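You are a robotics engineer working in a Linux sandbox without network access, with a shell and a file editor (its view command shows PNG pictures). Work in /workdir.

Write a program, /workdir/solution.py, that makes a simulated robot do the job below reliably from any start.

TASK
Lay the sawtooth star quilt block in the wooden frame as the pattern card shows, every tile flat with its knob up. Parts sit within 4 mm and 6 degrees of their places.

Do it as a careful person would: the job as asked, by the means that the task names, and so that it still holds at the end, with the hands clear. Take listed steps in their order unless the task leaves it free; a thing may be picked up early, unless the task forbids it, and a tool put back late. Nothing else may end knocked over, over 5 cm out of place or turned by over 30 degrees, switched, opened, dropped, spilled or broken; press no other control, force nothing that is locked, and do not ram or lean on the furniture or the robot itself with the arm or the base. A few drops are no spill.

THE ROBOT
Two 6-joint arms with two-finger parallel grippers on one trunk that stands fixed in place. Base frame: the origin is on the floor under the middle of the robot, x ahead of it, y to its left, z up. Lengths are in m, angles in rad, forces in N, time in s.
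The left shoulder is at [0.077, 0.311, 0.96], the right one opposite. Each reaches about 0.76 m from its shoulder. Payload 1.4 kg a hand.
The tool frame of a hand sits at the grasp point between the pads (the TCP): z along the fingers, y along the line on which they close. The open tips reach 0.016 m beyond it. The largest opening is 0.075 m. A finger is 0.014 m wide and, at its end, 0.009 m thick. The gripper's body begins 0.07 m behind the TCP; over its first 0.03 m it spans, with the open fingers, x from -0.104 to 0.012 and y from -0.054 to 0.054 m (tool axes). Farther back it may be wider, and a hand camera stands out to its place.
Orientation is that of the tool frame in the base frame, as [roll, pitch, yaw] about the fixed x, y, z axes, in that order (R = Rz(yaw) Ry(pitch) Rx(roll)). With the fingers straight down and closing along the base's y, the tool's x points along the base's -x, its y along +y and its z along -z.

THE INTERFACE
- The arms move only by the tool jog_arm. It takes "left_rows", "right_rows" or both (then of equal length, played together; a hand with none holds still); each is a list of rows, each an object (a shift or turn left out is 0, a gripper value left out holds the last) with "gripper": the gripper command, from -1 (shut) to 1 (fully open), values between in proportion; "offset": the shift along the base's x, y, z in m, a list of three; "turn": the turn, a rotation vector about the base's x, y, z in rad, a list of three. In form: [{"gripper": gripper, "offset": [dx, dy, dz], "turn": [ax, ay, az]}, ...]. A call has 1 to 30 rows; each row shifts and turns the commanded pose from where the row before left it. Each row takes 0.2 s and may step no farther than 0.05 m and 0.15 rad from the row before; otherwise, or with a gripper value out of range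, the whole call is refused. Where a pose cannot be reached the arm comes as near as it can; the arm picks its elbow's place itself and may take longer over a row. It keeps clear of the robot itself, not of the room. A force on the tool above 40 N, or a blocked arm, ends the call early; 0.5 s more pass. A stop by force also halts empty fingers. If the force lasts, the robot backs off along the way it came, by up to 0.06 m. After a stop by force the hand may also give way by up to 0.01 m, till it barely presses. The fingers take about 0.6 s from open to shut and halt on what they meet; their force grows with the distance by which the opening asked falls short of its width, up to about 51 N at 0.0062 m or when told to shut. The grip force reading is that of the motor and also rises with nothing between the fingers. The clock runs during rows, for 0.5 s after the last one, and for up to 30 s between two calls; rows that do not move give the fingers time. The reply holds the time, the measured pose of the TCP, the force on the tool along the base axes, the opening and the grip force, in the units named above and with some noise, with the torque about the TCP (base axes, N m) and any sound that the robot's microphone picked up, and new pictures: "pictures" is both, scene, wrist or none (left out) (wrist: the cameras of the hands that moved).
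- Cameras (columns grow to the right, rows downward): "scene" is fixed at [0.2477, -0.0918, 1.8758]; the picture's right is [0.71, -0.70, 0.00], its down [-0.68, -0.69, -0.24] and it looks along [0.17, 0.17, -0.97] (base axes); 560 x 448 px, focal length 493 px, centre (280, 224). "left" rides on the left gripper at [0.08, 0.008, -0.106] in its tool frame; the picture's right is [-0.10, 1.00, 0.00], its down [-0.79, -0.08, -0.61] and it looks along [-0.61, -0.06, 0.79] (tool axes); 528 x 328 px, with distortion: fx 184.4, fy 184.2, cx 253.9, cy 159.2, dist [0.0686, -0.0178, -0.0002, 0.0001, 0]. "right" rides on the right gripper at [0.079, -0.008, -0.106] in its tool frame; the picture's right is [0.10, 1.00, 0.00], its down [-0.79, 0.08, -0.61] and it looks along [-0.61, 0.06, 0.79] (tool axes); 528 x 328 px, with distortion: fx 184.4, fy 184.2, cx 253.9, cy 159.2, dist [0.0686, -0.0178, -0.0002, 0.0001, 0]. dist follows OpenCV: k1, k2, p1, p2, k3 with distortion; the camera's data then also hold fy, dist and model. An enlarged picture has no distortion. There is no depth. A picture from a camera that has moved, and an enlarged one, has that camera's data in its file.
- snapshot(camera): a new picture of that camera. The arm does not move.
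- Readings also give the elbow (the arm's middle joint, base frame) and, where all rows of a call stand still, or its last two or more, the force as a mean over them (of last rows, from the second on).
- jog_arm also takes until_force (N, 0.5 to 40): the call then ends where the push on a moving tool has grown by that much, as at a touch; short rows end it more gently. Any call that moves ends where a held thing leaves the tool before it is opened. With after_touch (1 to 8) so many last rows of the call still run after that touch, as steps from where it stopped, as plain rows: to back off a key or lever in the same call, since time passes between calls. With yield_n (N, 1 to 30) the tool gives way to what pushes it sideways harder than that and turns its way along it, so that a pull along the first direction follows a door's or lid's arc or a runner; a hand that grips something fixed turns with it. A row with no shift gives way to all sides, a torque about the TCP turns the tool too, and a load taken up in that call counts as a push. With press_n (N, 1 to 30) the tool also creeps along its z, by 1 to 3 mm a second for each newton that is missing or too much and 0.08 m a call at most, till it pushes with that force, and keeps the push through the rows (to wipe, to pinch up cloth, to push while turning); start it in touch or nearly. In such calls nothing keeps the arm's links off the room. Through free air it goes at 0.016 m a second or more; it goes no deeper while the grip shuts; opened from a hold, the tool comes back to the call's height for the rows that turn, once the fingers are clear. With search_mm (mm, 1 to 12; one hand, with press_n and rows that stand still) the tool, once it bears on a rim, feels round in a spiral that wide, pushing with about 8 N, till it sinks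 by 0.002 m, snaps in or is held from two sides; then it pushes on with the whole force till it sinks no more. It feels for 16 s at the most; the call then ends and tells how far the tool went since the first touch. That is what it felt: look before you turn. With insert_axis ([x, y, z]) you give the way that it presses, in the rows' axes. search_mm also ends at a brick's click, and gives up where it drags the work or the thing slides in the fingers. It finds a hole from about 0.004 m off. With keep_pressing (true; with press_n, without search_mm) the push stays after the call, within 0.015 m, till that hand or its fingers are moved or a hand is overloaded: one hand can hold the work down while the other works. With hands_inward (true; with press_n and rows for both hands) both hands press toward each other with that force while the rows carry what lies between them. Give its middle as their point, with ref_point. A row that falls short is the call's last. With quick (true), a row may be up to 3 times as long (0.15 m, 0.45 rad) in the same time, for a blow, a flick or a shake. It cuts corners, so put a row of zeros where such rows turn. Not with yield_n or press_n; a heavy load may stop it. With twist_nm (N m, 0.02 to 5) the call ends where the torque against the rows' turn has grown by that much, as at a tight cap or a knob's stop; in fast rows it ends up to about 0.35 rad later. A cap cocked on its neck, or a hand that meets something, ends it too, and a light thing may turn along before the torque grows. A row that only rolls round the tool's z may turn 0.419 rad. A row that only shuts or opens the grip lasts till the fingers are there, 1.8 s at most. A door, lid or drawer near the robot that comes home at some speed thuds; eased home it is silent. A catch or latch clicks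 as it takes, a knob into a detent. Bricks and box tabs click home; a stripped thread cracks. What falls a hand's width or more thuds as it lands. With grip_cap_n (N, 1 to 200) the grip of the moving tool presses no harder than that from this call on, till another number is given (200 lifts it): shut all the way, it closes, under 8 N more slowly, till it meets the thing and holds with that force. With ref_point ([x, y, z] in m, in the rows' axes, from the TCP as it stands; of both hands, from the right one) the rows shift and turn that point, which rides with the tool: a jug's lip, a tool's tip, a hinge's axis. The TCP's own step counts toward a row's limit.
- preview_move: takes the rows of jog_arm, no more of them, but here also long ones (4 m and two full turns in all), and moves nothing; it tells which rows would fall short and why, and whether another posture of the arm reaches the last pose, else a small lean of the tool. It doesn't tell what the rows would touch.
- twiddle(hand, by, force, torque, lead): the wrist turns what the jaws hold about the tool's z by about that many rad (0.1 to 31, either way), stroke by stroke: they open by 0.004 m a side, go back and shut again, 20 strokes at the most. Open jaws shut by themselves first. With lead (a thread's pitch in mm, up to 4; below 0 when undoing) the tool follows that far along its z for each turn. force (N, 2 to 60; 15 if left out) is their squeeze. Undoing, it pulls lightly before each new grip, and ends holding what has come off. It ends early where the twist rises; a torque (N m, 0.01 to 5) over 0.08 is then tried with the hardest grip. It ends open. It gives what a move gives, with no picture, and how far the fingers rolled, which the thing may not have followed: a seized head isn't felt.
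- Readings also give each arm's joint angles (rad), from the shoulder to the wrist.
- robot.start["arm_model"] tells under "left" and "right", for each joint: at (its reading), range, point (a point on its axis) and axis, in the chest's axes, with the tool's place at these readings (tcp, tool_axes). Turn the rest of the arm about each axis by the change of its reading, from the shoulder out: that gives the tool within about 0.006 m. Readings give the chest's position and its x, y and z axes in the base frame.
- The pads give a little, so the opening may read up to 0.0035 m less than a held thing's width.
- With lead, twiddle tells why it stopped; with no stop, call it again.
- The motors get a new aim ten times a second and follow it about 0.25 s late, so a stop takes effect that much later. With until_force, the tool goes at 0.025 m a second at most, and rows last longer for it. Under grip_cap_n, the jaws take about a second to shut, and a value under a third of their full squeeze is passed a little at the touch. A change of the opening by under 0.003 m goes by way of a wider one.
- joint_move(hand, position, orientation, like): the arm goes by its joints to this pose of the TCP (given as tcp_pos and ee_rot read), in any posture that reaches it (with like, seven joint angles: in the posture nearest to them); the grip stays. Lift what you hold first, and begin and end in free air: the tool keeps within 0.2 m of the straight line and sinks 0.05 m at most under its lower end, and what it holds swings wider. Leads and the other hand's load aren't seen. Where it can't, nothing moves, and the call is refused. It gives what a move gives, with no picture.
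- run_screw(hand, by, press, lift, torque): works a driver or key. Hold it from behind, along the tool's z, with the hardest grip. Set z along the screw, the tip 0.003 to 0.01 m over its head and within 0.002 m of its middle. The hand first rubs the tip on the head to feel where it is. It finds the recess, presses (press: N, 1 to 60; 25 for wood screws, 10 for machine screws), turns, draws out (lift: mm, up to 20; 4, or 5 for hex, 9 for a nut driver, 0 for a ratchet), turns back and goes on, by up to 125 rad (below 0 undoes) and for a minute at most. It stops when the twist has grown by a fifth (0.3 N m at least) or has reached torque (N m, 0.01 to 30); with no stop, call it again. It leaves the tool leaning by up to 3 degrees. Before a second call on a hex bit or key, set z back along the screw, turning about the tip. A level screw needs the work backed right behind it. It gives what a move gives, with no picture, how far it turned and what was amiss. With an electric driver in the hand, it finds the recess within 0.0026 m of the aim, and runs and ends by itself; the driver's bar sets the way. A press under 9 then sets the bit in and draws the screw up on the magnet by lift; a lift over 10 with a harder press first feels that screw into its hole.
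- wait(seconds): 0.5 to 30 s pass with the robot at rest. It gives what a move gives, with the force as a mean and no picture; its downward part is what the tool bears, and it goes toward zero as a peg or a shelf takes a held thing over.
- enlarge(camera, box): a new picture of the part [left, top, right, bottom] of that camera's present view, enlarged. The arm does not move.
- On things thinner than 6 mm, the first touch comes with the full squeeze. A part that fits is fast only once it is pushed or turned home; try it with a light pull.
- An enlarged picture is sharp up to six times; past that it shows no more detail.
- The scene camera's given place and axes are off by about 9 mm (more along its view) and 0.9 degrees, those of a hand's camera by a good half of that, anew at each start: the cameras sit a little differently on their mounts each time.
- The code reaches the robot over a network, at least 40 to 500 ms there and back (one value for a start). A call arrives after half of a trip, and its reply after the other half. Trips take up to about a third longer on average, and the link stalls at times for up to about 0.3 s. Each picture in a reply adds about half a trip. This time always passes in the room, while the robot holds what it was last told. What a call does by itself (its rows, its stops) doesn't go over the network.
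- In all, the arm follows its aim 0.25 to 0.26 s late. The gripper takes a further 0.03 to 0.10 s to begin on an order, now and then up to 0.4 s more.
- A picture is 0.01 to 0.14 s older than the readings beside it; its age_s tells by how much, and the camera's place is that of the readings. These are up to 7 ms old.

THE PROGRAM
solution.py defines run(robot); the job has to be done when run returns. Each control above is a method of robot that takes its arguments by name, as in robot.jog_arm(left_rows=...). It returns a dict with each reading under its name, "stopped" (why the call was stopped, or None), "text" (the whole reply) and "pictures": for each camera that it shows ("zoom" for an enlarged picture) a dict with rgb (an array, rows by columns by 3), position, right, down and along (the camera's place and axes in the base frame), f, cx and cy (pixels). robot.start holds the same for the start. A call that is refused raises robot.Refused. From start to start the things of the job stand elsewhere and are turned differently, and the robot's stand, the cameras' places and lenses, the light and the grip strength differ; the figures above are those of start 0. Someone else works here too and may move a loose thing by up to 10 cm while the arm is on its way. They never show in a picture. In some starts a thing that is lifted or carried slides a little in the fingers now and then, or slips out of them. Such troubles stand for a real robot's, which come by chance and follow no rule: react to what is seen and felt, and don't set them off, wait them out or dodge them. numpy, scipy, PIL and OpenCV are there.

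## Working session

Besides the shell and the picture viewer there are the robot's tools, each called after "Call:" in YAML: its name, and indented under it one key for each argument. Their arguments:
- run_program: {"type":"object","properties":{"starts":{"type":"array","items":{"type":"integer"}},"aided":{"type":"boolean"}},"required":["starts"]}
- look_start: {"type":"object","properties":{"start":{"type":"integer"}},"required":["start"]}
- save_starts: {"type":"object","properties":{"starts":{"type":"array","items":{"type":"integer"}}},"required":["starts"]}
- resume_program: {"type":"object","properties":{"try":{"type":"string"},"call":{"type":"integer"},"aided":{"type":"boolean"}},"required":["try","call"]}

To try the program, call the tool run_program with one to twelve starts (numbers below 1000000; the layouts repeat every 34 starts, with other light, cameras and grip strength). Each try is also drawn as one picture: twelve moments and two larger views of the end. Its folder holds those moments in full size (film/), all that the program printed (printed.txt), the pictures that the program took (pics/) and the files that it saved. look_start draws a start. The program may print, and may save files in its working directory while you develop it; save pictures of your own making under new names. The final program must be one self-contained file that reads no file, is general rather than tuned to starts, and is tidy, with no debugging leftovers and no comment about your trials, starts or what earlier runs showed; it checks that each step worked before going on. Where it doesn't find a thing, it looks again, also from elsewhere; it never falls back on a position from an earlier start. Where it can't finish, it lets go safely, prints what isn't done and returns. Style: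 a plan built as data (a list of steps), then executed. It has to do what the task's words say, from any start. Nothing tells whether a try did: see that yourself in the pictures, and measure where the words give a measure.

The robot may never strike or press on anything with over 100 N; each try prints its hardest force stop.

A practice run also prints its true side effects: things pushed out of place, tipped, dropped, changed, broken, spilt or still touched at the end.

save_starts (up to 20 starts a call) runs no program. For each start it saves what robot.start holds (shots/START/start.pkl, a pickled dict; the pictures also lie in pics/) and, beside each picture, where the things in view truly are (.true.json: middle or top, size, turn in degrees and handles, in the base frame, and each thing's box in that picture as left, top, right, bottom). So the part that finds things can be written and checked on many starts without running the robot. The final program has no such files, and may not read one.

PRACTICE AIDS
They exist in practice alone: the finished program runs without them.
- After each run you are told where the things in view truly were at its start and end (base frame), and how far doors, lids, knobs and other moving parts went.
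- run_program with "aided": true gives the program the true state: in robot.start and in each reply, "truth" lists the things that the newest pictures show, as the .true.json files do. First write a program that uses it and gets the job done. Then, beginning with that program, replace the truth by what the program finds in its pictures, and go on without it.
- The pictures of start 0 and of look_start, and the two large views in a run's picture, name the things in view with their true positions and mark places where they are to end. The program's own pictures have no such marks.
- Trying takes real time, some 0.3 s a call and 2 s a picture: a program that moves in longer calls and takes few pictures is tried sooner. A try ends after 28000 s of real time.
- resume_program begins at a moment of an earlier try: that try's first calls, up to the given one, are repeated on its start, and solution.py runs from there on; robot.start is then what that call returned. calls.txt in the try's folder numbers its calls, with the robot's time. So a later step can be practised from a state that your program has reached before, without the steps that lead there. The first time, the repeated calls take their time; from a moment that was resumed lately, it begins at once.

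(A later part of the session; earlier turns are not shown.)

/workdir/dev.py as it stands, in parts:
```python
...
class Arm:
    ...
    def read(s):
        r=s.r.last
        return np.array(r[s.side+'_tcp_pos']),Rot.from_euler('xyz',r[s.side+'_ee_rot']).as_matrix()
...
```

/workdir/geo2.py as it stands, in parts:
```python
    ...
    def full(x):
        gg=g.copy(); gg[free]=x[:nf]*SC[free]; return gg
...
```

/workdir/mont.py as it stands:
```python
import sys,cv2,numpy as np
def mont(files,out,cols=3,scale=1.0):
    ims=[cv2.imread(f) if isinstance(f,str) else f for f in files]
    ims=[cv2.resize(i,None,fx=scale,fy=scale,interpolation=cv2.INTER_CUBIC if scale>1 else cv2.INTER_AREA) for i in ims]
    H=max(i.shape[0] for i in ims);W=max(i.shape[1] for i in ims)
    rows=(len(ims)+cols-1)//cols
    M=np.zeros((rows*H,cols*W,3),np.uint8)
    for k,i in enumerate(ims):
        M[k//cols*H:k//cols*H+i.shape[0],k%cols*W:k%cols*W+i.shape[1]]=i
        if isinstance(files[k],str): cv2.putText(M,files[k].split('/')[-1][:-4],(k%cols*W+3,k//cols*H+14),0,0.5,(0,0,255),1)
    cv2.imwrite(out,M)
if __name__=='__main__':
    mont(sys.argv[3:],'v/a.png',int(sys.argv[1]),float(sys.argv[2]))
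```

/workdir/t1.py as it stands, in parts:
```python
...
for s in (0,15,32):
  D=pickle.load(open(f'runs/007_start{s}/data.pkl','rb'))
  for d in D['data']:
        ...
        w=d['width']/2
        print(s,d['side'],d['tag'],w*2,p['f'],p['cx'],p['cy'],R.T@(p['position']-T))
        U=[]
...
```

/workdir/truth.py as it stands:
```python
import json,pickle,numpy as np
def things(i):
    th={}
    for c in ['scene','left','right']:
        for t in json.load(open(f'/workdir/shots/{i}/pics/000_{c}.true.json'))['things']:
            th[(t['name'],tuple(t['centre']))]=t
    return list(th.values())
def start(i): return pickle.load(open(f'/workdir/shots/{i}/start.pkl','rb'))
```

View /workdir/v/a.png

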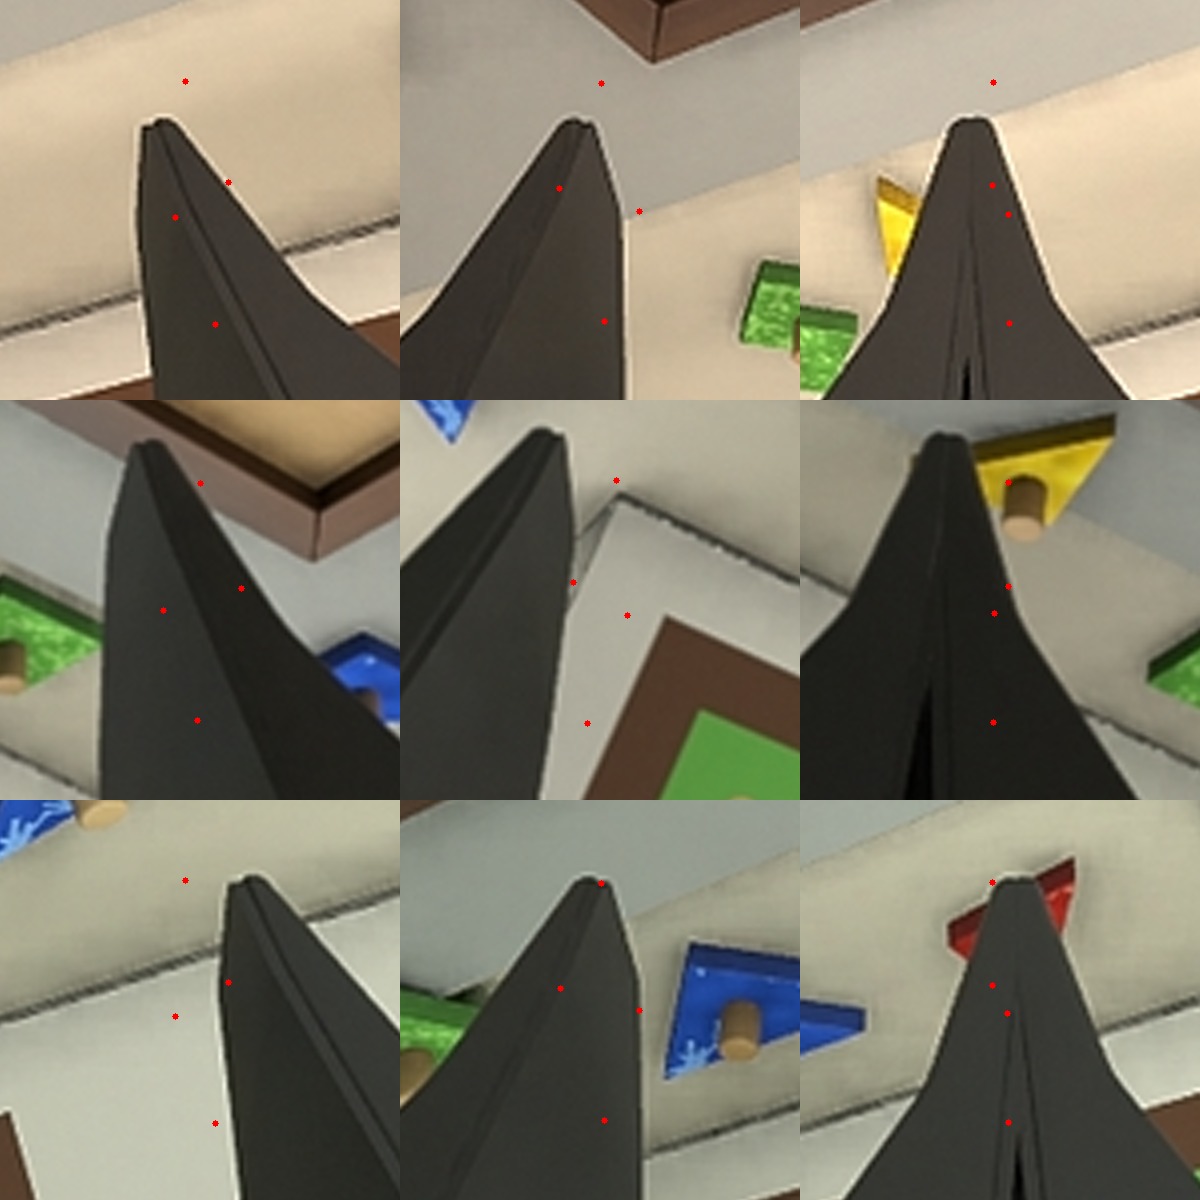

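```bash
mkdir -p /workdir/src && cd /workdir && cat > src/a_geometry.py <<'E'
"""Lay the sawtooth star quilt block in its frame, as the pattern card shows.

The hand cameras do all the measuring: edge models of the frame and the tiles are fitted
to their pictures, so that hand, tile and frame are known relative to one another.
Poses are 4 x 4 matrices in the base frame; lengths are in m and angles in rad.
"""
from dataclasses import dataclass, field

import cv2
import numpy as np
from scipy.optimize import least_squares
from scipy.spatial.transform import Rotation

inv, norm = np.linalg.inv, np.linalg.norm
UP = np.array([0.0, 0.0, 1.0])


class Trouble(Exception):
    """A step did not work."""


# ---------------------------------------------------------------- poses

def make_pose(turn=(0, 0, 0), shift=(0, 0, 0)):
    """The pose with this rotation vector and this position."""
    pose = np.eye(4)
    pose[:3, :3] = cv2.Rodrigues(np.array(turn, float))[0]
    pose[:3, 3] = shift
    return pose


def flat_pose(place, yaw=0.0):
    return make_pose((0, 0, yaw), place)


def apply(pose, points):
    return np.asarray(points) @ pose[:3, :3].T + pose[:3, 3]


def nudged(pose, step):
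    """The pose turned about its own origin by step[:3] and shifted by step[3:]."""
    moved = make_pose(step[:3]) @ pose
    moved[:3, 3] = pose[:3, 3] + step[3:]
    return moved


def raised(pose, height):
    return make_pose(shift=(0, 0, height)) @ pose


def difference(pose, origin):
    """The step that nudges origin into pose."""
    turn = Rotation.from_matrix(pose[:3, :3] @ origin[:3, :3].T).as_rotvec()
    return np.r_[turn, pose[:3, 3] - origin[:3, 3]]


def yaw_of(pose):
    return np.arctan2(pose[1, 0] - pose[0, 1], pose[0, 0] + pose[1, 1])


def tilt_of(pose):
    return np.arccos(np.clip(pose[2, 2], -1, 1))


def apart(pose, other):
    """The level distance between two poses."""
    return norm(pose[:2, 3] - other[:2, 3])


def ring(count):
    """Level unit vectors all round."""
    angles = np.arange(count) * 2 * np.pi / count
    return np.c_[np.cos(angles), np.sin(angles), np.zeros(count)]


E
cat > src/b_things.py <<'E'
# ---------------------------------------------------------------- the things

# The frame's origin is the middle of its underside; a tile's is under its knob.
FRAME_OUTER, FRAME_INNER, PLATE_HALF = 0.108, 0.0911, 0.04478
FLOOR_TOP, PLATE_TOP, RIM_TOP = 0.006, 0.014, 0.015
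PETAL_TIP, PETAL_WAIST, PETAL_HALF = 0.04186, 0.02651, 0.00513
TILE_THICK, KNOB_TOP, KNOB_RADIUS, KNOB_BEVEL = 0.008, 0.024, 0.0065, 0.001
OUTLINES = {
    "square": np.array([[-1, -1], [1, -1], [1, 1], [-1, 1]]) * 0.022,
    "small": np.array([[-1, -1], [2, -1], [-1, 2]]) * 0.044 / 3,
    "large": np.array([[-3, -1], [3, -1], [0, 2]]) * 0.044 / 3,
}
KIND_OF = {"green": "square", "red": "small", "yellow": "small", "blue": "large"}


def prism(outline, bottom, top):
    return np.vstack([np.c_[outline, np.full(len(outline), z)] for z in (bottom, top)])


def tile_body(kind):
    return prism(OUTLINES[kind], 0, TILE_THICK)


def knob_body():
    return prism(ring(16)[:, :2] * KNOB_RADIUS, TILE_THICK, KNOB_TOP)


def edge(start, end, outward, count, marked):
    """Samples of a straight edge, one a row: point, tangent, outward direction and mark.

    Across a marked edge the thing's own colour measure falls in the outward direction."""
    start, end = np.asarray(start, float), np.asarray(end, float)
    points = start + (end - start) * ((np.arange(count) + 1) / (count + 1))[:, None]
    return np.c_[points, np.tile(np.r_[end - start, outward, marked], (count, 1))]


def frame_edges(eye):
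    """The frame's edges that can be seen from eye; marked where whiteness falls."""
    rows = []
    for out in ring(4):
        along = np.cross(UP, out)

        def side(half, z, outward, count, marked):
            middle = out * half + UP * z
            return edge(middle - along * half, middle + along * half, outward, count, marked)

        rows += [side(PLATE_HALF, PLATE_TOP, out, 24, 1), side(FRAME_INNER, RIM_TOP, out, 36, 0)]
        if eye @ out > FRAME_OUTER:
            rows += [side(FRAME_OUTER, 0, -out, 36, 1), side(FRAME_OUTER, RIM_TOP, out, 36, 0)]
        else:
            rows.append(side(FRAME_OUTER, RIM_TOP, -out, 36, 1))
    for out in ring(16):
        for across in (np.cross(UP, out), np.cross(out, UP)):
            waist = out * PETAL_WAIST + across * PETAL_HALF + UP * PLATE_TOP
            rows.append(edge(waist, out * PETAL_TIP + UP * PLATE_TOP, -across, 3, 1))
    return np.vstack(rows)


def tile_edges(kind, eye):
    """A tile's edges that can be seen from eye; marked where its colour ends."""
    corners = np.c_[OUTLINES[kind], np.zeros(len(OUTLINES[kind]))]
    sides = np.roll(corners, -1, 0) - corners
    outs = np.cross(sides, UP) / norm(sides, axis=1)[:, None]
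    facing = ((eye - corners) * outs).sum(1) / norm(eye)
    top, rows = UP * TILE_THICK, []
    for i, (corner, side, out) in enumerate(zip(corners, sides, outs)):
        count = int(norm(side) / 0.0022)
        if facing[i] > 0:
            rows.append(edge(corner, corner + side, -UP, count, 1))
        if not 0 < facing[i] < 0.12:
            rows.append(edge(corner + top, corner + side + top, out, count, facing[i] <= 0))
        if (facing[i] > 0) != (facing[i - 1] > 0):
            rows.append(edge(corner, corner + top, -side if facing[i] > 0 else sides[i - 1], 3, 1))
    rows = np.vstack(rows)
    rows = rows[~behind_knob(rows[:, :3], eye)]
    toward = np.r_[eye[:2], 0] / norm(eye[:2])
    knob = []
    for across in (np.cross(UP, toward), np.cross(toward, UP)):
        foot = across * KNOB_RADIUS
        knob.append(edge(foot + top, foot + UP * (KNOB_TOP - KNOB_BEVEL), -across, 7, 0))
    for out in ring(20):
        point, along = out * KNOB_RADIUS, np.cross(UP, out) * 1e-4
        point = point + (top if out @ toward > 0 else UP * (KNOB_TOP - KNOB_BEVEL))
        knob.append(edge(point - along, point + along, -out, 1, 0))
    knob = np.vstack(knob)
    behind = knob[:, :3] + (knob[:, :3] - eye) * ((knob[:, 2:3] - TILE_THICK) / (eye[2] - knob[:, 2:3]))
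    knob[:, 9] = (((behind[:, None] - corners) * outs).sum(2) < -0.001).all(1)
    return np.vstack([rows, knob])


def behind_knob(points, eye):
    """Which points of a tile its own knob hides from eye."""
    rays = eye - points
    nearest = -(points[:, :2] * rays[:, :2]).sum(1) / (rays[:, :2] ** 2).sum(1)
    spots = points + rays * np.clip(nearest, 0, (KNOB_TOP - points[:, 2]) / rays[:, 2])[:, None]
    return norm(spots[:, :2], axis=1) < KNOB_RADIUS + 0.001


E
cat > src/c_vision.py <<'E'
# ---------------------------------------------------------------- pictures

def colour_measure(rgb, name):
    """How much each pixel is of a tile colour (0 to 1), or how white it is."""
    if name == "white":
        return rgb.min(-1) / 100
    r, g, b = np.moveaxis(rgb / (rgb.max(-1, keepdims=True) + 12), -1, 0)
    if name == "blue":
        excess = (np.minimum(b - r, 2 * (b - g)) - 0.22) / 0.24
    elif name == "green":
        excess = (np.minimum(g - r, g - b) - 0.14) / 0.16
    elif name == "red":
        excess = (r - g - abs(g - b) - 0.35) / 0.24
    else:
        excess = (g - b - np.maximum(r - g, 2 * (g - r)) - 0.29) / 0.24
    return np.clip(excess + 0.5, 0, 1)


class View:
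    """An undistorted picture, its camera's pose and the parts of it that are hidden."""

    def __init__(self, picture, camera, hand=None):
        self.rgb = cv2.GaussianBlur(picture["rgb"].astype(np.float32), (0, 0), 0.7)
        self.f = picture["f"]
        self.centre = np.array([picture["cx"], picture["cy"]]) - 0.5
        self.camera, self.hand = camera, hand
        self.hidden = np.zeros(self.rgb.shape[:2], np.uint8)
        self.measures = {}

    def measure(self, name):
        if name not in self.measures:
            self.measures[name] = colour_measure(self.rgb, name).astype(np.float32)
        return self.measures[name]

    def local(self, points):
        return (np.asarray(points) - self.camera[:3, 3]) @ self.camera[:3, :3]

    def project(self, points):
        local = self.local(points)
        return local[..., :2] / np.maximum(local[..., 2:], 0.01) * self.f + self.centre

    def on_level(self, pixel, height):
        """Where a pixel's ray meets the level plane at this height."""
        ray = self.camera[:3, :3] @ np.r_[(pixel - self.centre) / self.f, 1]
        return self.camera[:3, 3] + ray * (height - self.camera[2, 3]) / min(ray[2], -1e-3)

    def sample(self, image, pixels, outside=0):
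        return cv2.remap(image, pixels.astype(np.float32), None, cv2.INTER_LINEAR,
                         borderValue=[outside] * 3)

    def sees(self, pixels):
        """Which pixels of a two-dimensional array are in the picture and not hidden."""
        return self.sample(self.hidden, pixels, 255) == 0

    def covering(self, bodies):
        """The hidden parts together with these convex bodies."""
        hidden = self.hidden.copy()
        for body in bodies:
            fill(hidden, self.project(body), 255, 2)
        return hidden


def fill(image, pixels, value, margin=0):
    """Paint the convex hull of the pixels."""
    hull = cv2.convexHull(np.round(np.clip(pixels, -9000, 9000) * 16).astype(np.int32))
    cv2.fillConvexPoly(image, hull, value, shift=4)
    if margin:
        cv2.polylines(image, [hull], True, value, 2 * margin, shift=4)


def find_edges(view, pose, edges, reach, colour, hidden):
    """Search across each sample of an edge model for its edge in the picture.

    With a colour, the marked samples seek a fall of that measure; with none, all samples
    seek any step. Gives the visible samples, their normals, the pixels found and which were."""
    if colour:
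        edges = edges[edges[:, 9] > 0]
    pixels = view.project(apply(pose, edges[:, :3]))
    tangents = view.project(apply(pose, edges[:, :3] + 1e-3 * edges[:, 3:6])) - pixels
    outward = view.project(apply(pose, edges[:, :3] + 1e-3 * edges[:, 6:9])) - pixels
    normals = tangents[:, ::-1] * [1, -1] / (norm(tangents, axis=1)[:, None] + 1e-12)
    normals *= np.where((normals * outward).sum(1) < 0, -1, 1)[:, None]
    offsets = np.arange(-reach - 1, reach + 1.1, 0.5)
    lines = pixels[:, None] + normals[:, None] * offsets[:, None]
    clear = view.sample(hidden, lines, 255) == 0
    visible = clear[:, len(offsets) // 2]
    if colour:
        profile = view.sample(view.measure(colour), lines)
        steps, least = profile[:, :-4] - profile[:, 4:], 0.12
    else:
        profile = view.sample(view.rgb, lines)
        steps, least = norm(profile[:, :-4] - profile[:, 4:], axis=2), 7
    steps = steps * (clear[:, :-4] & clear[:, 4:])
    offsets = offsets[2:-2]
    best = (steps * (1 - 0.4 * (offsets / reach) ** 2)).argmax(1)
    rows, inner = np.arange(len(best)), np.clip(best, 1, len(offsets) - 2)
    before, peak, after = steps[rows, inner - 1], steps[rows, inner], steps[rows, inner + 1]
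    shift = 0.5 * (before - after) / np.minimum(before - 2 * peak + after, -1e-6)
    found = (peak > least) & (abs(shift) < 1.5)
    targets = pixels + normals * (offsets[inner] + 0.5 * np.clip(shift, -2, 2))[:, None]
    return edges[visible, :3], normals[visible], targets[visible], found[visible]


@dataclass
class Fit:
    pose: np.ndarray
    support: float          # the share of the visible edge samples that the picture bears out
    samples: int
    information: np.ndarray


def fit_model(view, pose, edges_from, colour, reach, slack, hidden=None):
    """Fit an edge model's pose, coarse to fine. slack: how far it may be off, by axis."""
    hidden = view.hidden if hidden is None else hidden
    guess, stiffness = pose, np.diag(1 / np.square(slack))
    stages = [(reach * share, colour) for share in (1, 0.7, 0.5, 0.3, 0.15) if reach * share > 3]
    for reach, colour in stages + [(3, colour), (2.5, None), (1.5, None), (1.5, None)]:
        reach = round(reach * 2) / 2
        edges = edges_from(apply(inv(pose), view.camera[:3, 3]))
        points, normals, targets, found = find_edges(view, pose, edges, reach, colour, hidden)
        if found.sum() < 12:
            return Fit(pose, 0.0, 0, stiffness)
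        scale = reach / 4
        for _ in range(4):
            world = apply(pose, points)
            local = view.local(world)
            errors = ((view.project(world) - targets) * normals).sum(1)
            slopes = np.c_[normals, -(normals * local[:, :2]).sum(1) / local[:, 2]]
            slopes = slopes * view.f / local[:, 2:] @ view.camera[:3, :3].T
            jacobian = np.c_[np.cross(world - pose[:3, 3], slopes), slopes]
            weights = found / (scale ** 2 + errors ** 2) / 4
            information = jacobian.T * weights @ jacobian
            pull = jacobian.T @ (weights * errors) + stiffness @ difference(pose, guess)
            pose = nudged(pose, -np.linalg.solve(information + stiffness, pull))
    return Fit(pose, float(np.mean(found & (abs(errors) < 0.8))), len(points), information)


def slack_of(tilt, yaw, level, height):
    return np.array([tilt, tilt, yaw, level, level, height])


def fit_frame(view, guess, error, bodies=()):
    """The frame's pose, from a guess that is off by about error; bodies hide parts of it."""
    hidden = view.covering(bodies)
    reach = error * view.f / norm(view.local(guess[:3, 3]))
    edges = frame_edges(apply(inv(guess), view.camera[:3, 3]))
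    edges = edges[edges[:, 9] > 0]
    pixels = view.project(apply(guess, edges[:, :3]))
    outward = view.project(apply(guess, edges[:, :3] + 1e-4 * edges[:, 6:9])) - pixels
    outward *= 3 / (norm(outward, axis=1)[:, None] + 1e-9)
    spread = np.linspace(-reach, reach, 21)
    shifts = np.stack(np.meshgrid(spread, spread), -1).reshape(-1, 1, 2)
    white = cv2.GaussianBlur(view.measure("white"), (0, 0), max(reach / 12, 1))
    falls = view.sample(white, pixels + shifts - outward) - view.sample(white, pixels + shifts + outward)
    scores = (falls * (view.sample(hidden, pixels + shifts, 255) == 0)).sum(1)
    du, dv = shifts[scores.argmax(), 0] / view.f
    swung = view.camera @ make_pose((-dv, du, 0)) @ inv(view.camera) @ guess
    slack = slack_of(0.06, 0.1, 2 * error, 2 * error)
    fits = [fit_model(view, start, frame_edges, "white", max(reach * share, 4), slack, hidden)
            for start, share in ((swung, 0.2), (swung, 0.5), (guess, 0.3), (guess, 1))]
    return max(fits, key=lambda fit: fit.support * fit.samples)


def spot_frame(view, height):
    """A rough pose of the frame, by the best match of its sunflower plate seen from above."""
    cell = 0.002
    template = np.zeros((240, 240), np.float32)
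    fill(template, ring(4)[:, :2] @ [[1, 1], [-1, 1]] * PLATE_HALF / cell * 4 + 119.5, 1.0)
    cv2.circle(template, (120, 120), int(0.033 / cell * 4), 0.0, -1)
    xs, ys = np.arange(0.1, 0.9, cell), np.arange(-0.6, 0.6, cell)
    grid = np.stack([*np.meshgrid(xs, ys), np.full((len(ys), len(xs)), height + PLATE_TOP)], -1)
    pixels = view.project(grid)
    above = np.where(view.sees(pixels), view.sample(view.measure("white"), pixels), 0.9)
    best = (-np.inf, None)
    for yaw in np.arange(-45, 45, 7.5):
        turned = cv2.warpAffine(template, cv2.getRotationMatrix2D((119.5, 119.5), -yaw, 1), (240, 240))
        turned = cv2.resize(turned, (60, 60), interpolation=cv2.INTER_AREA)
        scores = cv2.matchTemplate(above.astype(np.float32), turned, cv2.TM_CCOEFF_NORMED)
        _, score, _, (i, j) = cv2.minMaxLoc(scores)
        if score > best[0]:
            best = (score, flat_pose((xs[i] + 29.5 * cell, ys[j] + 29.5 * cell, height), np.radians(yaw)))
    return best[1]


def tile_mask(view, kind, pose, shape, origin=0, zoom=1):
    """A tile's picture: 1 on its body, -1 on its knob, 0 elsewhere."""
    mask = np.zeros(shape, np.float32)
    for body, value in ((tile_body(kind), 1), (knob_body(), -1)):
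        fill(mask, (view.project(apply(pose, body)) - origin) * zoom, value)
    return mask


def fit_tile(view, colour, guess, error=0.004, slack=slack_of(0.3, 0.5, 0.02, 0.01), hidden=None):
    kind = KIND_OF[colour]
    reach = error * view.f / norm(view.local(guess[:3, 3]))
    fit = fit_model(view, guess, lambda eye: tile_edges(kind, eye), colour, reach, slack, hidden)
    if fit.samples:
        mask = tile_mask(view, kind, fit.pose, view.hidden.shape)
        mask[(view.hidden if hidden is None else hidden) > 0] = 0
        coloured = view.measure(colour) > 0.5
        fit.support *= coloured[mask > 0].sum() / max((mask > 0).sum(), 1)
        fit.support *= 1 - coloured[mask < 0].sum() / max((mask < 0).sum(), 1)
    return fit


def spot_tile(view, colour, place, within, hidden=None):
    """The best fit of a tile of this colour that lies, in any pose, near place."""
    kind = KIND_OF[colour]
    hidden = view.hidden if hidden is None else hidden
    depth, middle = view.local(place)[2], view.project(place)
    zoom = depth / view.f / 0.0016
    half, extra = 36, int(within / 0.0016)
    size = 2 * (half + extra) + 1
    pixels = (np.stack(np.meshgrid(*[np.arange(size)] * 2), -1) - half - extra) / zoom + middle
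    patch = (2 * view.sample(view.measure(colour), pixels) - 1) * (view.sample(hidden, pixels, 255) == 0)
    guesses = []
    for tilt in [np.zeros(3), *(ring(6) * 0.42)]:
        for yaw in np.arange(0, np.pi / 2 if kind == "square" else 2 * np.pi, np.pi / 12):
            pose = nudged(flat_pose(place, yaw), np.r_[tilt, 0, 0, 0])
            if apply(inv(pose), view.camera[:3, 3])[2] < 2 * KNOB_TOP:
                continue
            mask = tile_mask(view, kind, pose, (2 * half + 1,) * 2, middle - half / zoom, zoom)
            mask -= 0.5 * (cv2.dilate(abs(mask), np.ones((5, 5))) - abs(mask))
            _, score, _, corner = cv2.minMaxLoc(cv2.matchTemplate(patch, mask, cv2.TM_CCORR))
            shift = view.camera[:3, :2] @ (np.array(corner) - extra) * 0.0016
            guesses.append((score / norm(mask) * (0.95 if tilt.any() else 1),
                            nudged(pose, np.r_[0, 0, 0, shift])))
    guesses.sort(key=lambda guess: -guess[0])
    fits = [fit_tile(view, colour, pose, 0.006, slack_of(0.4, 0.5, 0.03, 0.025), hidden)
            for _, pose in guesses[:10]]
    return max(fits, key=lambda fit: fit.support, default=Fit(flat_pose(place), 0.0, 0, None))


E
cat > build.py <<'E'
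import glob
open('/workdir/quilt.py','w').write(''.join(open(f).read() for f in sorted(glob.glob('/workdir/src/[a-z]_*.py'))).rstrip('\n')+'\n')
E
python3 build.py
cat > t2.py <<'E'
import pickle,time,dev
from quilt import *
from mont import mont
np.set_printoptions(precision=2,suppress=True,linewidth=200)
def cam(p):
    T=np.eye(4); T[:3,:3]=Rotation.from_matrix(np.array([p['right'],p['down'],p['along']]).T).as_matrix(); T[:3,3]=p['position']; return T
def hand(d):
    p,R=dev.fk(d['side'],d['q']); T=np.eye(4); T[:3,:3]=R; T[:3,3]=p; return T
def view(d):
    v=View(d['pic'],cam(d['pic']),hand(d)); w=d['width']/2
    B=[]
    for s in (1,-1):
        B.append(apply(v.hand,[[x,s*(w+y),z] for x,ys,z in ((.007,(-.005,.007),.021),(-.012,(-.005,.012),0),(.012,(-.005,.014),0),(.025,(-.005,.04),-.07),(-.03,(-.005,.04),-.07)) for y in ys]))
    v.hidden=v.covering(B); return v
def draw(v,pose,edges,sc=2,im=None):
    if im is None: im=cv2.resize(v.rgb[...,::-1].astype(np.uint8),None,fx=sc,fy=sc,interpolation=cv2.INTER_CUBIC)
    E=edges(apply(inv(pose),v.camera[:3,3]))
    for u,m in zip(v.project(apply(pose,E[:,:3])),E[:,9]): cv2.circle(im,tuple(np.round((u+.5)*sc-.5).astype(int).tolist()),1,(255,0,255) if m else (255,255,0),-1)
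    return im
if __name__=='__main__':
  out={}
  for s in (0,3,15,21,26,32):
    D=pickle.load(open(f'runs/007_start{s}/data.pkl','rb')); res=[]
    for i,d in enumerate(D['data']):
        if d['tag'] not in('frame','shut','survey'): continue
        v=view(d); t=time.time(); g=spot_frame(v,0.748); f=fit_frame(v,g,0.012)
        if f.support<.7:
            g=flat_pose([*D['truth'][0]['centre'][:2],.748],np.radians(D['truth'][0]['yaw']+90)); f2=fit_frame(v,g,0.025)
            if f2.support>f.support: f=f2; f.second=1
        res.append((i,f))
    print(s,time.time()-t,' '.join(f"{D['data'][i]['tag'][:2]}{f.support:.2f}{'*' if hasattr(f,'second') else ''}" for i,f in res))
    out[s]=res
  pickle.dump(out,open('ffits.pkl','wb'))
E
python3 t2.py
```

```text
0 0.3131542205810547 su1.00* su0.90 sh0.98 fr0.96 fr0.88 fr0.96 fr0.28* fr0.93 fr0.37* fr0.95 fr0.95 fr0.98 su0.82* su0.96 sh0.98 fr0.87 fr0.89 fr0.25* fr0.96 fr0.92 fr0.49* fr0.75 fr0.86 fr0.73
3 0.45856165885925293 su0.98* su0.94 sh0.96 fr0.85 fr0.93 fr0.92 fr0.81 fr0.85 fr0.88 fr0.96 fr0.87 fr0.85 su0.97* su0.93 sh0.97 fr1.00* fr0.91 fr0.91 fr0.92 fr0.72 fr0.83 fr0.98 fr0.99 fr0.78
15 0.2639930248260498 su0.99* su0.96 sh0.97 fr0.99* fr0.97 fr0.98* fr0.93 fr1.00 fr0.86* fr0.90* fr0.99 fr0.95 su0.88* su0.92 sh0.97 fr0.98 fr0.84 fr0.98 fr0.99 fr0.80 fr0.98 fr1.00* fr0.99 fr0.99
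21 0.3724520206451416 su0.99* su0.95 sh0.97 fr0.92 fr0.90 fr0.86 fr0.89 fr0.84 fr0.99 fr0.89* fr0.79 fr0.96 su0.98 su0.95 sh0.93 fr0.77 fr0.99 fr0.99 fr0.99 fr0.94 fr0.97 fr0.96 fr0.96 fr0.99
26 0.3803439140319824 su0.25 su0.95 sh0.92 fr0.76 fr0.79 fr0.88 fr0.84 fr0.79 fr0.98 fr0.77 fr0.93 fr0.72 su0.96 su0.94 sh0.93 fr0.96 fr0.97 fr0.81 fr0.90 fr0.76 fr0.97 fr0.95 fr0.99 fr0.95
32 0.6616296768188477 su0.97* su0.94 sh0.99 fr0.80 fr0.91 fr0.98 fr0.89 fr0.94 fr0.99* fr1.00* fr0.77* fr0.94 su0.28 su0.96 sh0.99 fr0.93 fr0.97 fr0.87 fr0.90 fr0.96 fr0.86* fr0.94 fr0.72 fr0.97*
```

```bash
cd /workdir && cat > t3.py <<'E'
from t2 import *
import sys
F=pickle.load(open('ffits.pkl','rb'))
def fkT(side,q):
    p,R=dev.fk(side,q); T=np.eye(4); T[:3,:3]=R; T[:3,3]=p; return T
def lever(side,q):
    a=q[1]; b=a+q[2]-dev.OFF; t=q[1]+q[2]+q[3]
    l3=0.15*np.sin(t); l2=l3+dev.L2*np.sin(b)*1.5; return np.array([0,l2+dev.L1*np.sin(a)*2,l2,l3,0,0])
def model(side,q,x,last):
    dq=x[:6]+x[12:18]*lever(side,q)+x[18:24]*(q-[0,1,1.2,.8,0,0])+x[30:36]*np.sign(last)+x[36:42]*np.sin(q)+x[42:48]*np.cos(q)
    B=make_pose(shift=dev.BASE[side]); 
    return B@make_pose(x[24:27],x[27:30])@inv(B)@fkT(side,q+dq)
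SG=np.r_[[.04]*6,[.008]*3,[.004]*3,[.03]*6,[.02]*6,[.01]*3,[.004]*3,[.004]*6,[.02]*12]
sets={'off':np.r_[0:12],'+sag':np.r_[0:18],'+gain':np.r_[0:24],'+base':np.r_[0:18,24:30],'+play':np.r_[0:18,30:36],'+gain+play':np.r_[0:24,30:36],'all':np.r_[0:48]}
R={k:[] for k in sets}
for s in (3,15,21,26,32):
    D=pickle.load(open(f'runs/007_start{s}/data.pkl','rb')); t=D['truth'][0]
    Fr=flat_pose([*t['centre'][:2],.748],np.radians(t['yaw']+90))
    for side in('left','right'):
        O=[(D['data'][i],f) for i,f in F[s] if f.support>.7 and D['data'][i]['side']==side and D['data'][i]['tag']!='shut']
        mount=inv(hand(O[0][0]))@cam(O[0][0]['pic'])
        def res(x,O,full=False):
            out=[]
            for d,f in O:
                C=model(side,d['q'],x,d['last'])@mount@make_pose(x[6:9],x[9:12])
                e=difference(C@inv(cam(d['pic']))@f.pose,Fr); out.append(e)
            return np.array(out)
        W=1/np.array([.005]*3+[.001]*3)
        e0=res(np.zeros(48),O)
        print(s,side,len(O),'raw rms',np.degrees(np.sqrt((e0[:,:3]**2).mean(0))),1000*np.sqrt((e0[:,3:]**2).mean(0)))
        for k,idx in sets.items():
            def full(y):
                x=np.zeros(48); x[idx]=y*SG[idx]; return x
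            r=least_squares(lambda y:np.r_[(res(full(y),O)*W).ravel(),y],np.zeros(len(idx)))
            J=r.jac; loo=[]
            for j in range(len(O)):
                Jj=J[6*j:6*j+6]; H=Jj@inv(J.T@J)@Jj.T; loo.append(inv(np.eye(6)-H)@r.fun[6*j:6*j+6]/W)
            R[k]+=loo
            if k=='+gain+play':
                x=full(r.x)*1000; print('   off',x[:6].round(),'mount',x[6:12].round(),'sag',x[13:16].round(),'gain',x[18:24].round(),'play',x[30:36].round(1))
for k,v in R.items():
    v=np.array(v); print(k,np.degrees(np.sqrt((v[:,:3]**2).mean(0))),1000*np.sqrt((v[:,3:]**2).mean(0)),1000*np.median(abs(v[:,3:]),0))
E
python3 t3.py
```

```text
3 left 11 raw rms [0.74 1.56 0.59] [ 8.09 10.69  7.01]
   off [ 12.  10. -10.  26. -14.  18.] mount [-0. -1.  1. -1. -7. -3.] sag [ 9. -3.  2.] gain [-3. 15.  8. -6. -2.  1.] play [-1.8 -2.6  1.1  1.4 -1.9 -4.3]
3 right 11 raw rms [0.57 0.38 2.42] [ 7.02 13.51  4.88]
   off [-12.   3.   5.  -9.  -3.  29.] mount [  3.  -1.   2.  -2.  -2. -13.] sag [ 9. 15. 22.] gain [  1.  15.   2.  11. -11.  -3.] play [-1.6 -0.9  1.2 -1.7  3.5  1.9]
15 left 11 raw rms [2.43 1.3  1.04] [ 5.55 14.7  13.44]
   off [  1.  27. -35.  50.  26. -11.] mount [-7. -9. -4. -6. -9.  3.] sag [  2.   1. -12.] gain [-13.  -2.   5.  -5. -11.   1.] play [-1.7 -2.6  2.1  1.5  0.4  4.4]
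15 right 11 raw rms [1.91 2.38 2.68] [4.16 3.57 5.18]
   off [  8.   1.  -1.   3. -30. -43.] mount [-4. -2. -8.  6.  3. -2.] sag [ 12. -22.  20.] gain [  5.  28.  15.  10. -15.   4.] play [-1.5 -5.1  1.4  2.9  1.4 -7.2]
21 left 11 raw rms [0.81 2.11 0.54] [ 5.24 11.73  7.17]
   off [ 22.  12. -30.  44. -17.  10.] mount [-8. -7. -4. -0. -0. -3.] sag [17.  9. 13.] gain [ -3.  11.  10.  -5. -12.  -9.] play [-1.5 -3.3  1.3 -0.5  0.9  5.4]
21 right 11 raw rms [0.68 1.85 1.12] [8.63 5.31 3.25]
   off [  2. -28.  49. -57.  -7.  23.] mount [-1. -2. -0.  0.  3.  5.] sag [ 6. 15. 12.] gain [ 9. 24.  3. 13.  6. -1.] play [-1.6 -2.2 -1.9 -2.1 -2.1  0. ]
26 left 10 raw rms [3.16 6.25 4.9 ] [13.76 14.04 14.67]
   off [ -62.  -57.   69.  -71.   87. -119.] mount [-39.   6.  -4.   4. -21.  -6.] sag [-13.   7.  -8.] gain [  3.  17. -22.   4. -33.  13.] play [-1.6 -1.1 -0.   0.9 -2.7  1. ]
26 right 11 raw rms [0.69 1.09 0.19] [2.63 2.8  5.52]
   off [  3.  -1.   6.   3. -10.   2.] mount [-21.   4.   3.   1.  -1.  -5.] sag [ -1. -11.  -9.] gain [ -9.   8.   3.  -6. -10.  -4.] play [-0.1  0.2  0.1 -3.  -0.3  2.6]
32 left 11 raw rms [2.13 1.61 0.83] [3.87 8.63 5.02]
   off [ -2.  19. -30.  54.  20.  -8.] mount [-7. -7. -4. -2. -0.  6.] sag [  8. -18. -37.] gain [-16.  -4.   2. -20. -15.   4.] play [-2.7 -0.8  0.8  2.3 -0.8 -3.3]
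32 right 10 raw rms [2.44 1.08 1.17] [3.83 7.84 9.59]
   off [ -4. -19.  30. -45.  18.  25.] mount [-4.  0.  2. -1.  2. -6.] sag [-8. 30. 26.] gain [ 7. 21. -1.  6. -2.  2.] play [-0.7  2.1  0.7  0.1 -2.3 -1.3]
off [0.56 0.69 0.43] [2.62 2.67 2.74] [1.5  1.2  0.86]
+sag [0.54 0.68 0.43] [2.63 2.65 2.5 ] [1.43 1.07 0.95]
+gain [0.54 0.65 0.59] [3.29 2.33 2.61] [1.45 1.19 0.76]
+base [0.41 0.45 0.39] [2.13 1.45 1.47] [1.08 0.77 0.58]
+play [0.54 0.66 0.4 ] [2.66 2.74 2.84] [1.54 1.19 1.1 ]
+gain+play [0.53 0.66 0.58] [3.46 2.46 2.63] [1.47 1.19 0.97]
all [0.4  0.46 0.42] [2.29 1.41 1.67] [0.78 0.75 0.69]
```

```bash
cd /workdir && cat > t4.py <<'E'
from t2 import *
import truth
print(np.array([np.r_[truth.start(i)['chest position'],np.array(truth.start(i)['chest axes']).ravel()[[1,2,5]]] for i in range(34)]).std(0)*1000)
out=[];ims=[]
for s in (0,3,15,21,26,32):
    D=pickle.load(open(f'runs/007_start{s}/data.pkl','rb'))
    for i,d in enumerate(D['data']):
        if d['tag']!='tile': continue
        v=view(d); t=d['truth']; cols={'sq':['green'],'la':['blue'],'sm':['red','yellow']}[t['name'][:2]]
        t0=time.time()
        f,c=max([(spot_tile(v,c,np.array(t['centre'])-[0,0,.012],0.025),c) for c in cols],key=lambda a:a[0].support)
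        out.append((s,i,c,f))
        im=draw(v,f.pose,lambda e:tile_edges(KIND_OF[c],e),1); u=v.project(f.pose[:3,3]).astype(int)
        im=cv2.getRectSubPix(im,(200,200),(float(u[0]),float(u[1]+20))); cv2.putText(im,f"{s}/{i} {f.support:.2f} {np.degrees(tilt_of(f.pose)):.0f}/{t['tilt']}",(2,12),0,.45,(0,0,0),1); ims.append(im)
print(time.time()-t0)
pickle.dump(out,open('tfits.pkl','wb')); mont(ims,'v/a.png',10)
E
python3 t4.py
```

```text
[0.08 0.09 0.09 0.05 0.   0.  ]
1.4676923751831055
```

View /workdir/v/a.png

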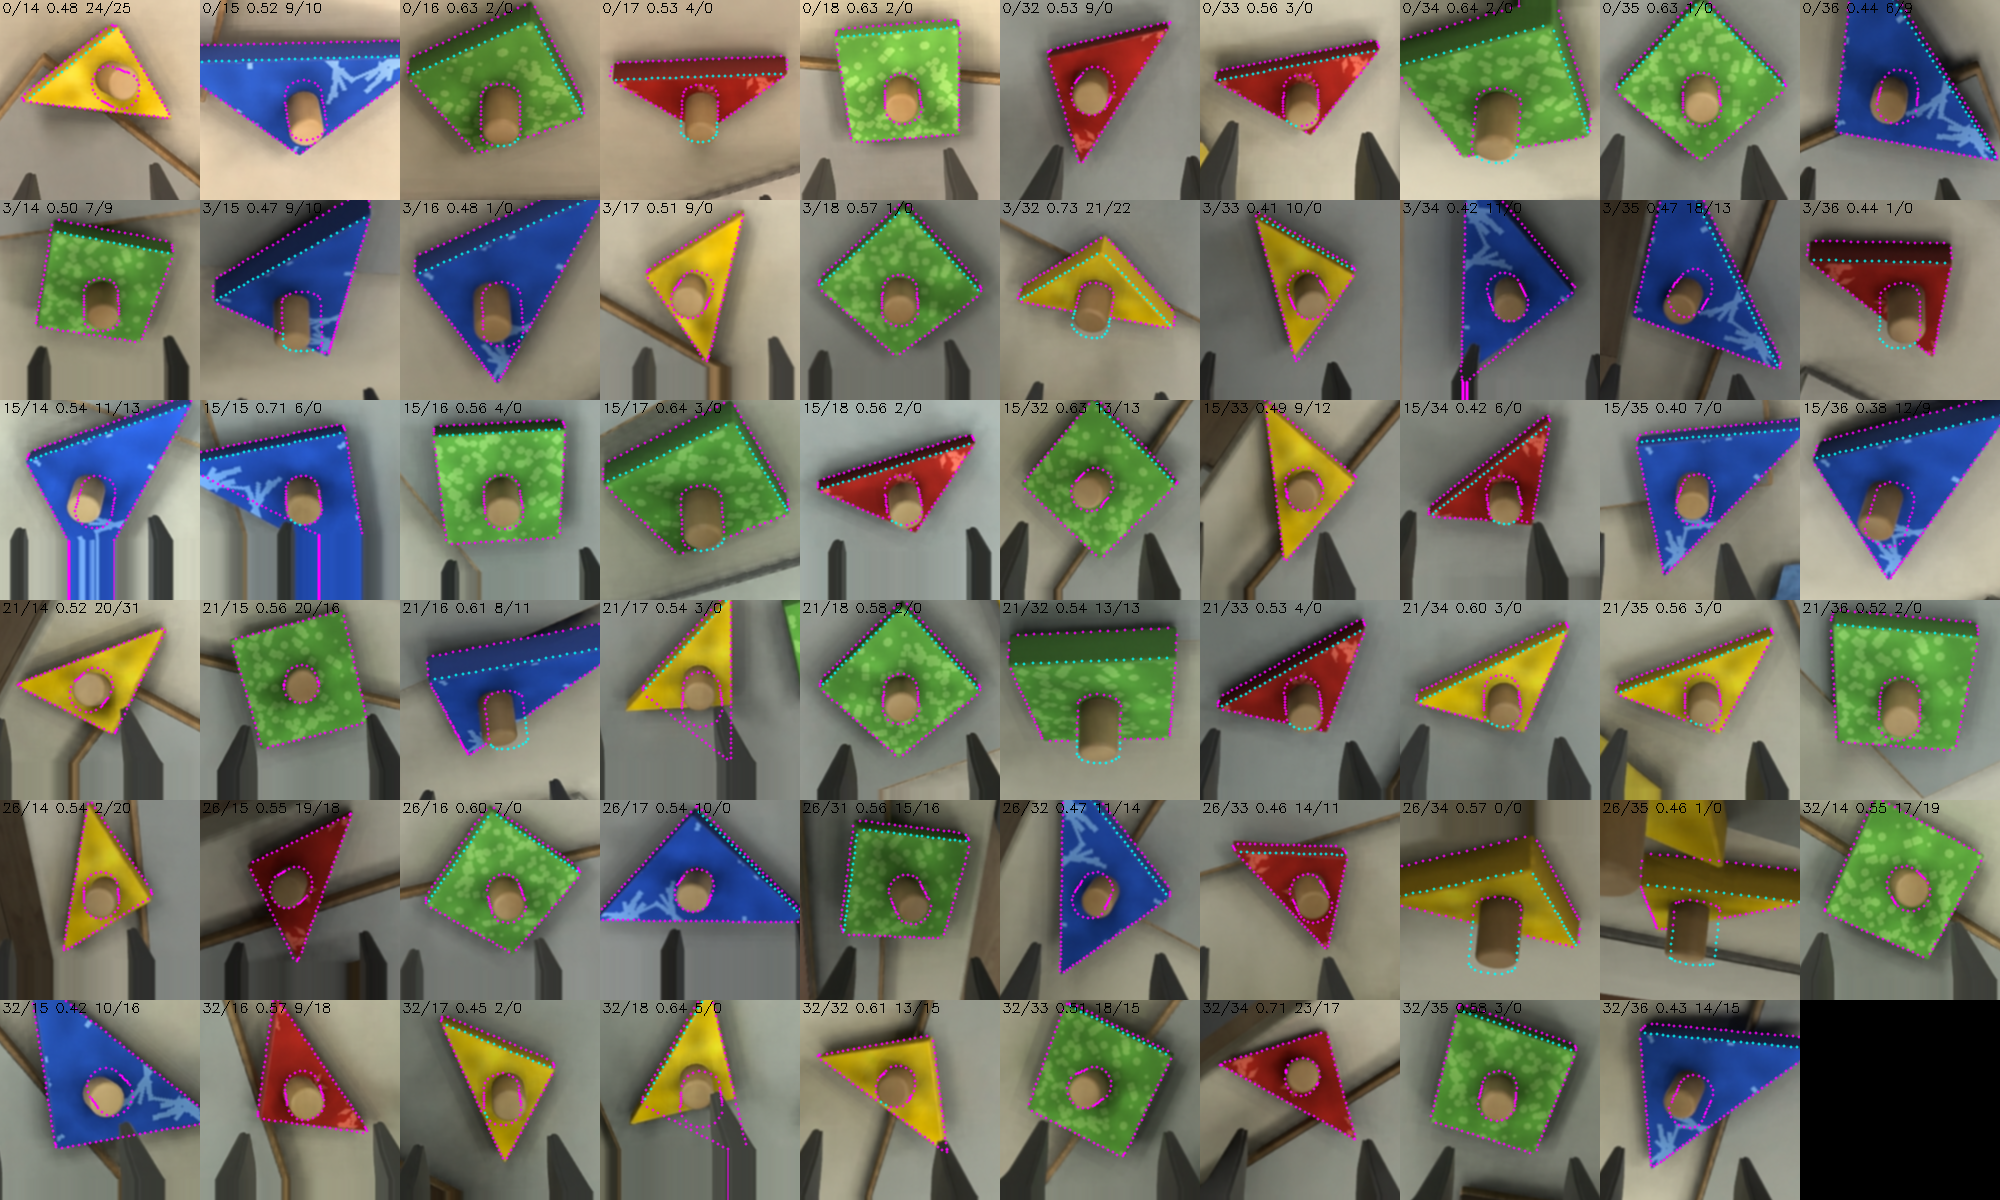

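```bash
cd /workdir && cat > t5.py <<'E'
from t2 import *
import quilt as Q
Ds={s:pickle.load(open(f'runs/007_start{s}/data.pkl','rb')) for s in (0,3,15,21,26,32)}
T=[(s,i,c,f) for s,i,c,f in pickle.load(open('tfits.pkl','rb')) if (s,i) not in((21,17),(32,18),(15,15),(26,35))]
V=[view(Ds[s]['data'][i]) for s,i,c,f in T]
def setg(g):
    Q.TILE_THICK,Q.KNOB_TOP,Q.KNOB_RADIUS,Q.KNOB_BEVEL=g[:4]/1000
    a,ia,h,ih,hh=g[4:9]/1000
    Q.OUTLINES['small']=np.array([[0,0],[a,0],[0,a]])-ia; Q.OUTLINES['large']=np.array([[-h,0],[h,0],[0,hh]])-[0,ih]
g=np.array([8,24,5.8,.5,44,12.9,44,18.2,44.])
P=[f.pose for s,i,c,f in T]
setg(g)
for it in range(6):
    H=np.diag(1/np.array([1,1,1,.01,1,1,1,1,1.])**2); b=np.zeros(9); sup=[]
    for k,((s,i,c,f),v) in enumerate(zip(T,V)):
        setg(g); f=fit_tile(v,c,P[k],0.003 if it==0 else 0.001); P[k]=f.pose; sup.append(f.support)
        kind=KIND_OF[c]; eye=apply(inv(f.pose),v.camera[:3,3]); E=tile_edges(kind,eye)
        pts,n,tg,found=find_edges(v,f.pose,E,2.5 if it<3 else 1.5,None,v.hidden)
        idx=[np.argmin(norm(E[:,:3]-p,axis=1)) for p in pts]
        def res(gg,step):
            setg(gg); E2=tile_edges(kind,eye)
            if len(E2)!=len(E): raise ValueError
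            return ((v.project(apply(nudged(f.pose,step),E2[idx,:3]))-tg)*n).sum(1)
        try:
            r=res(g,np.zeros(6)); J=np.array([(res(g+1e-4*e,np.zeros(6))-r)/1e-4 for e in np.eye(9)]+[(res(g,1e-6*e)-r)/1e-6 for e in np.eye(6)]).T
        except ValueError: continue
        w=found/((.6 if it<3 else .3)**2+r**2); A=J.T*w@J; a=J.T@(w*r); S=A[:9,9:]@inv(A[9:,9:]); H+=A[:9,:9]-S@A[9:,:9]; b+=a[:9]-S@a[9:]
    g=g-np.linalg.solve(H,b); print(g.round(3),np.median(sup))
print(np.sqrt(np.diag(inv(H))))
setg(g); ims=[]
for k in range(0,len(T),5):
    v=V[k]; im=draw(v,P[k],lambda e:tile_edges(KIND_OF[T[k][2]],e),3); u=v.project(P[k][:3,3])*3
    ims.append(cv2.getRectSubPix(im,(400,400),(float(u[0]),float(u[1]+60))))
mont(ims,'v/a.png',4)
E
python3 t5.py
```

```text
[ 8.27 23.69  5.84  0.5  44.   12.9  44.   18.2  44.  ] 0.7801201927078572
[ 8.37 23.41  5.86  0.5  44.   12.9  44.   18.2  44.  ] 0.8125835026517128
[ 8.41 23.37  5.86  0.5  44.   12.9  44.   18.2  44.  ] 0.8113816868616957
[ 8.41 23.33  5.87  0.5  44.   12.9  44.   18.2  44.  ] 0.8120505097357827
[ 8.41 23.31  5.87  0.5  44.   12.9  44.   18.2  44.  ] 0.8183768820237379
[ 8.39 23.28  5.87  0.5  44.   12.9  43.81 18.   43.73] 0.8147347304110398
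[0.02 0.04 0.01 0.01 1.   1.   0.23 0.2  0.22]
```

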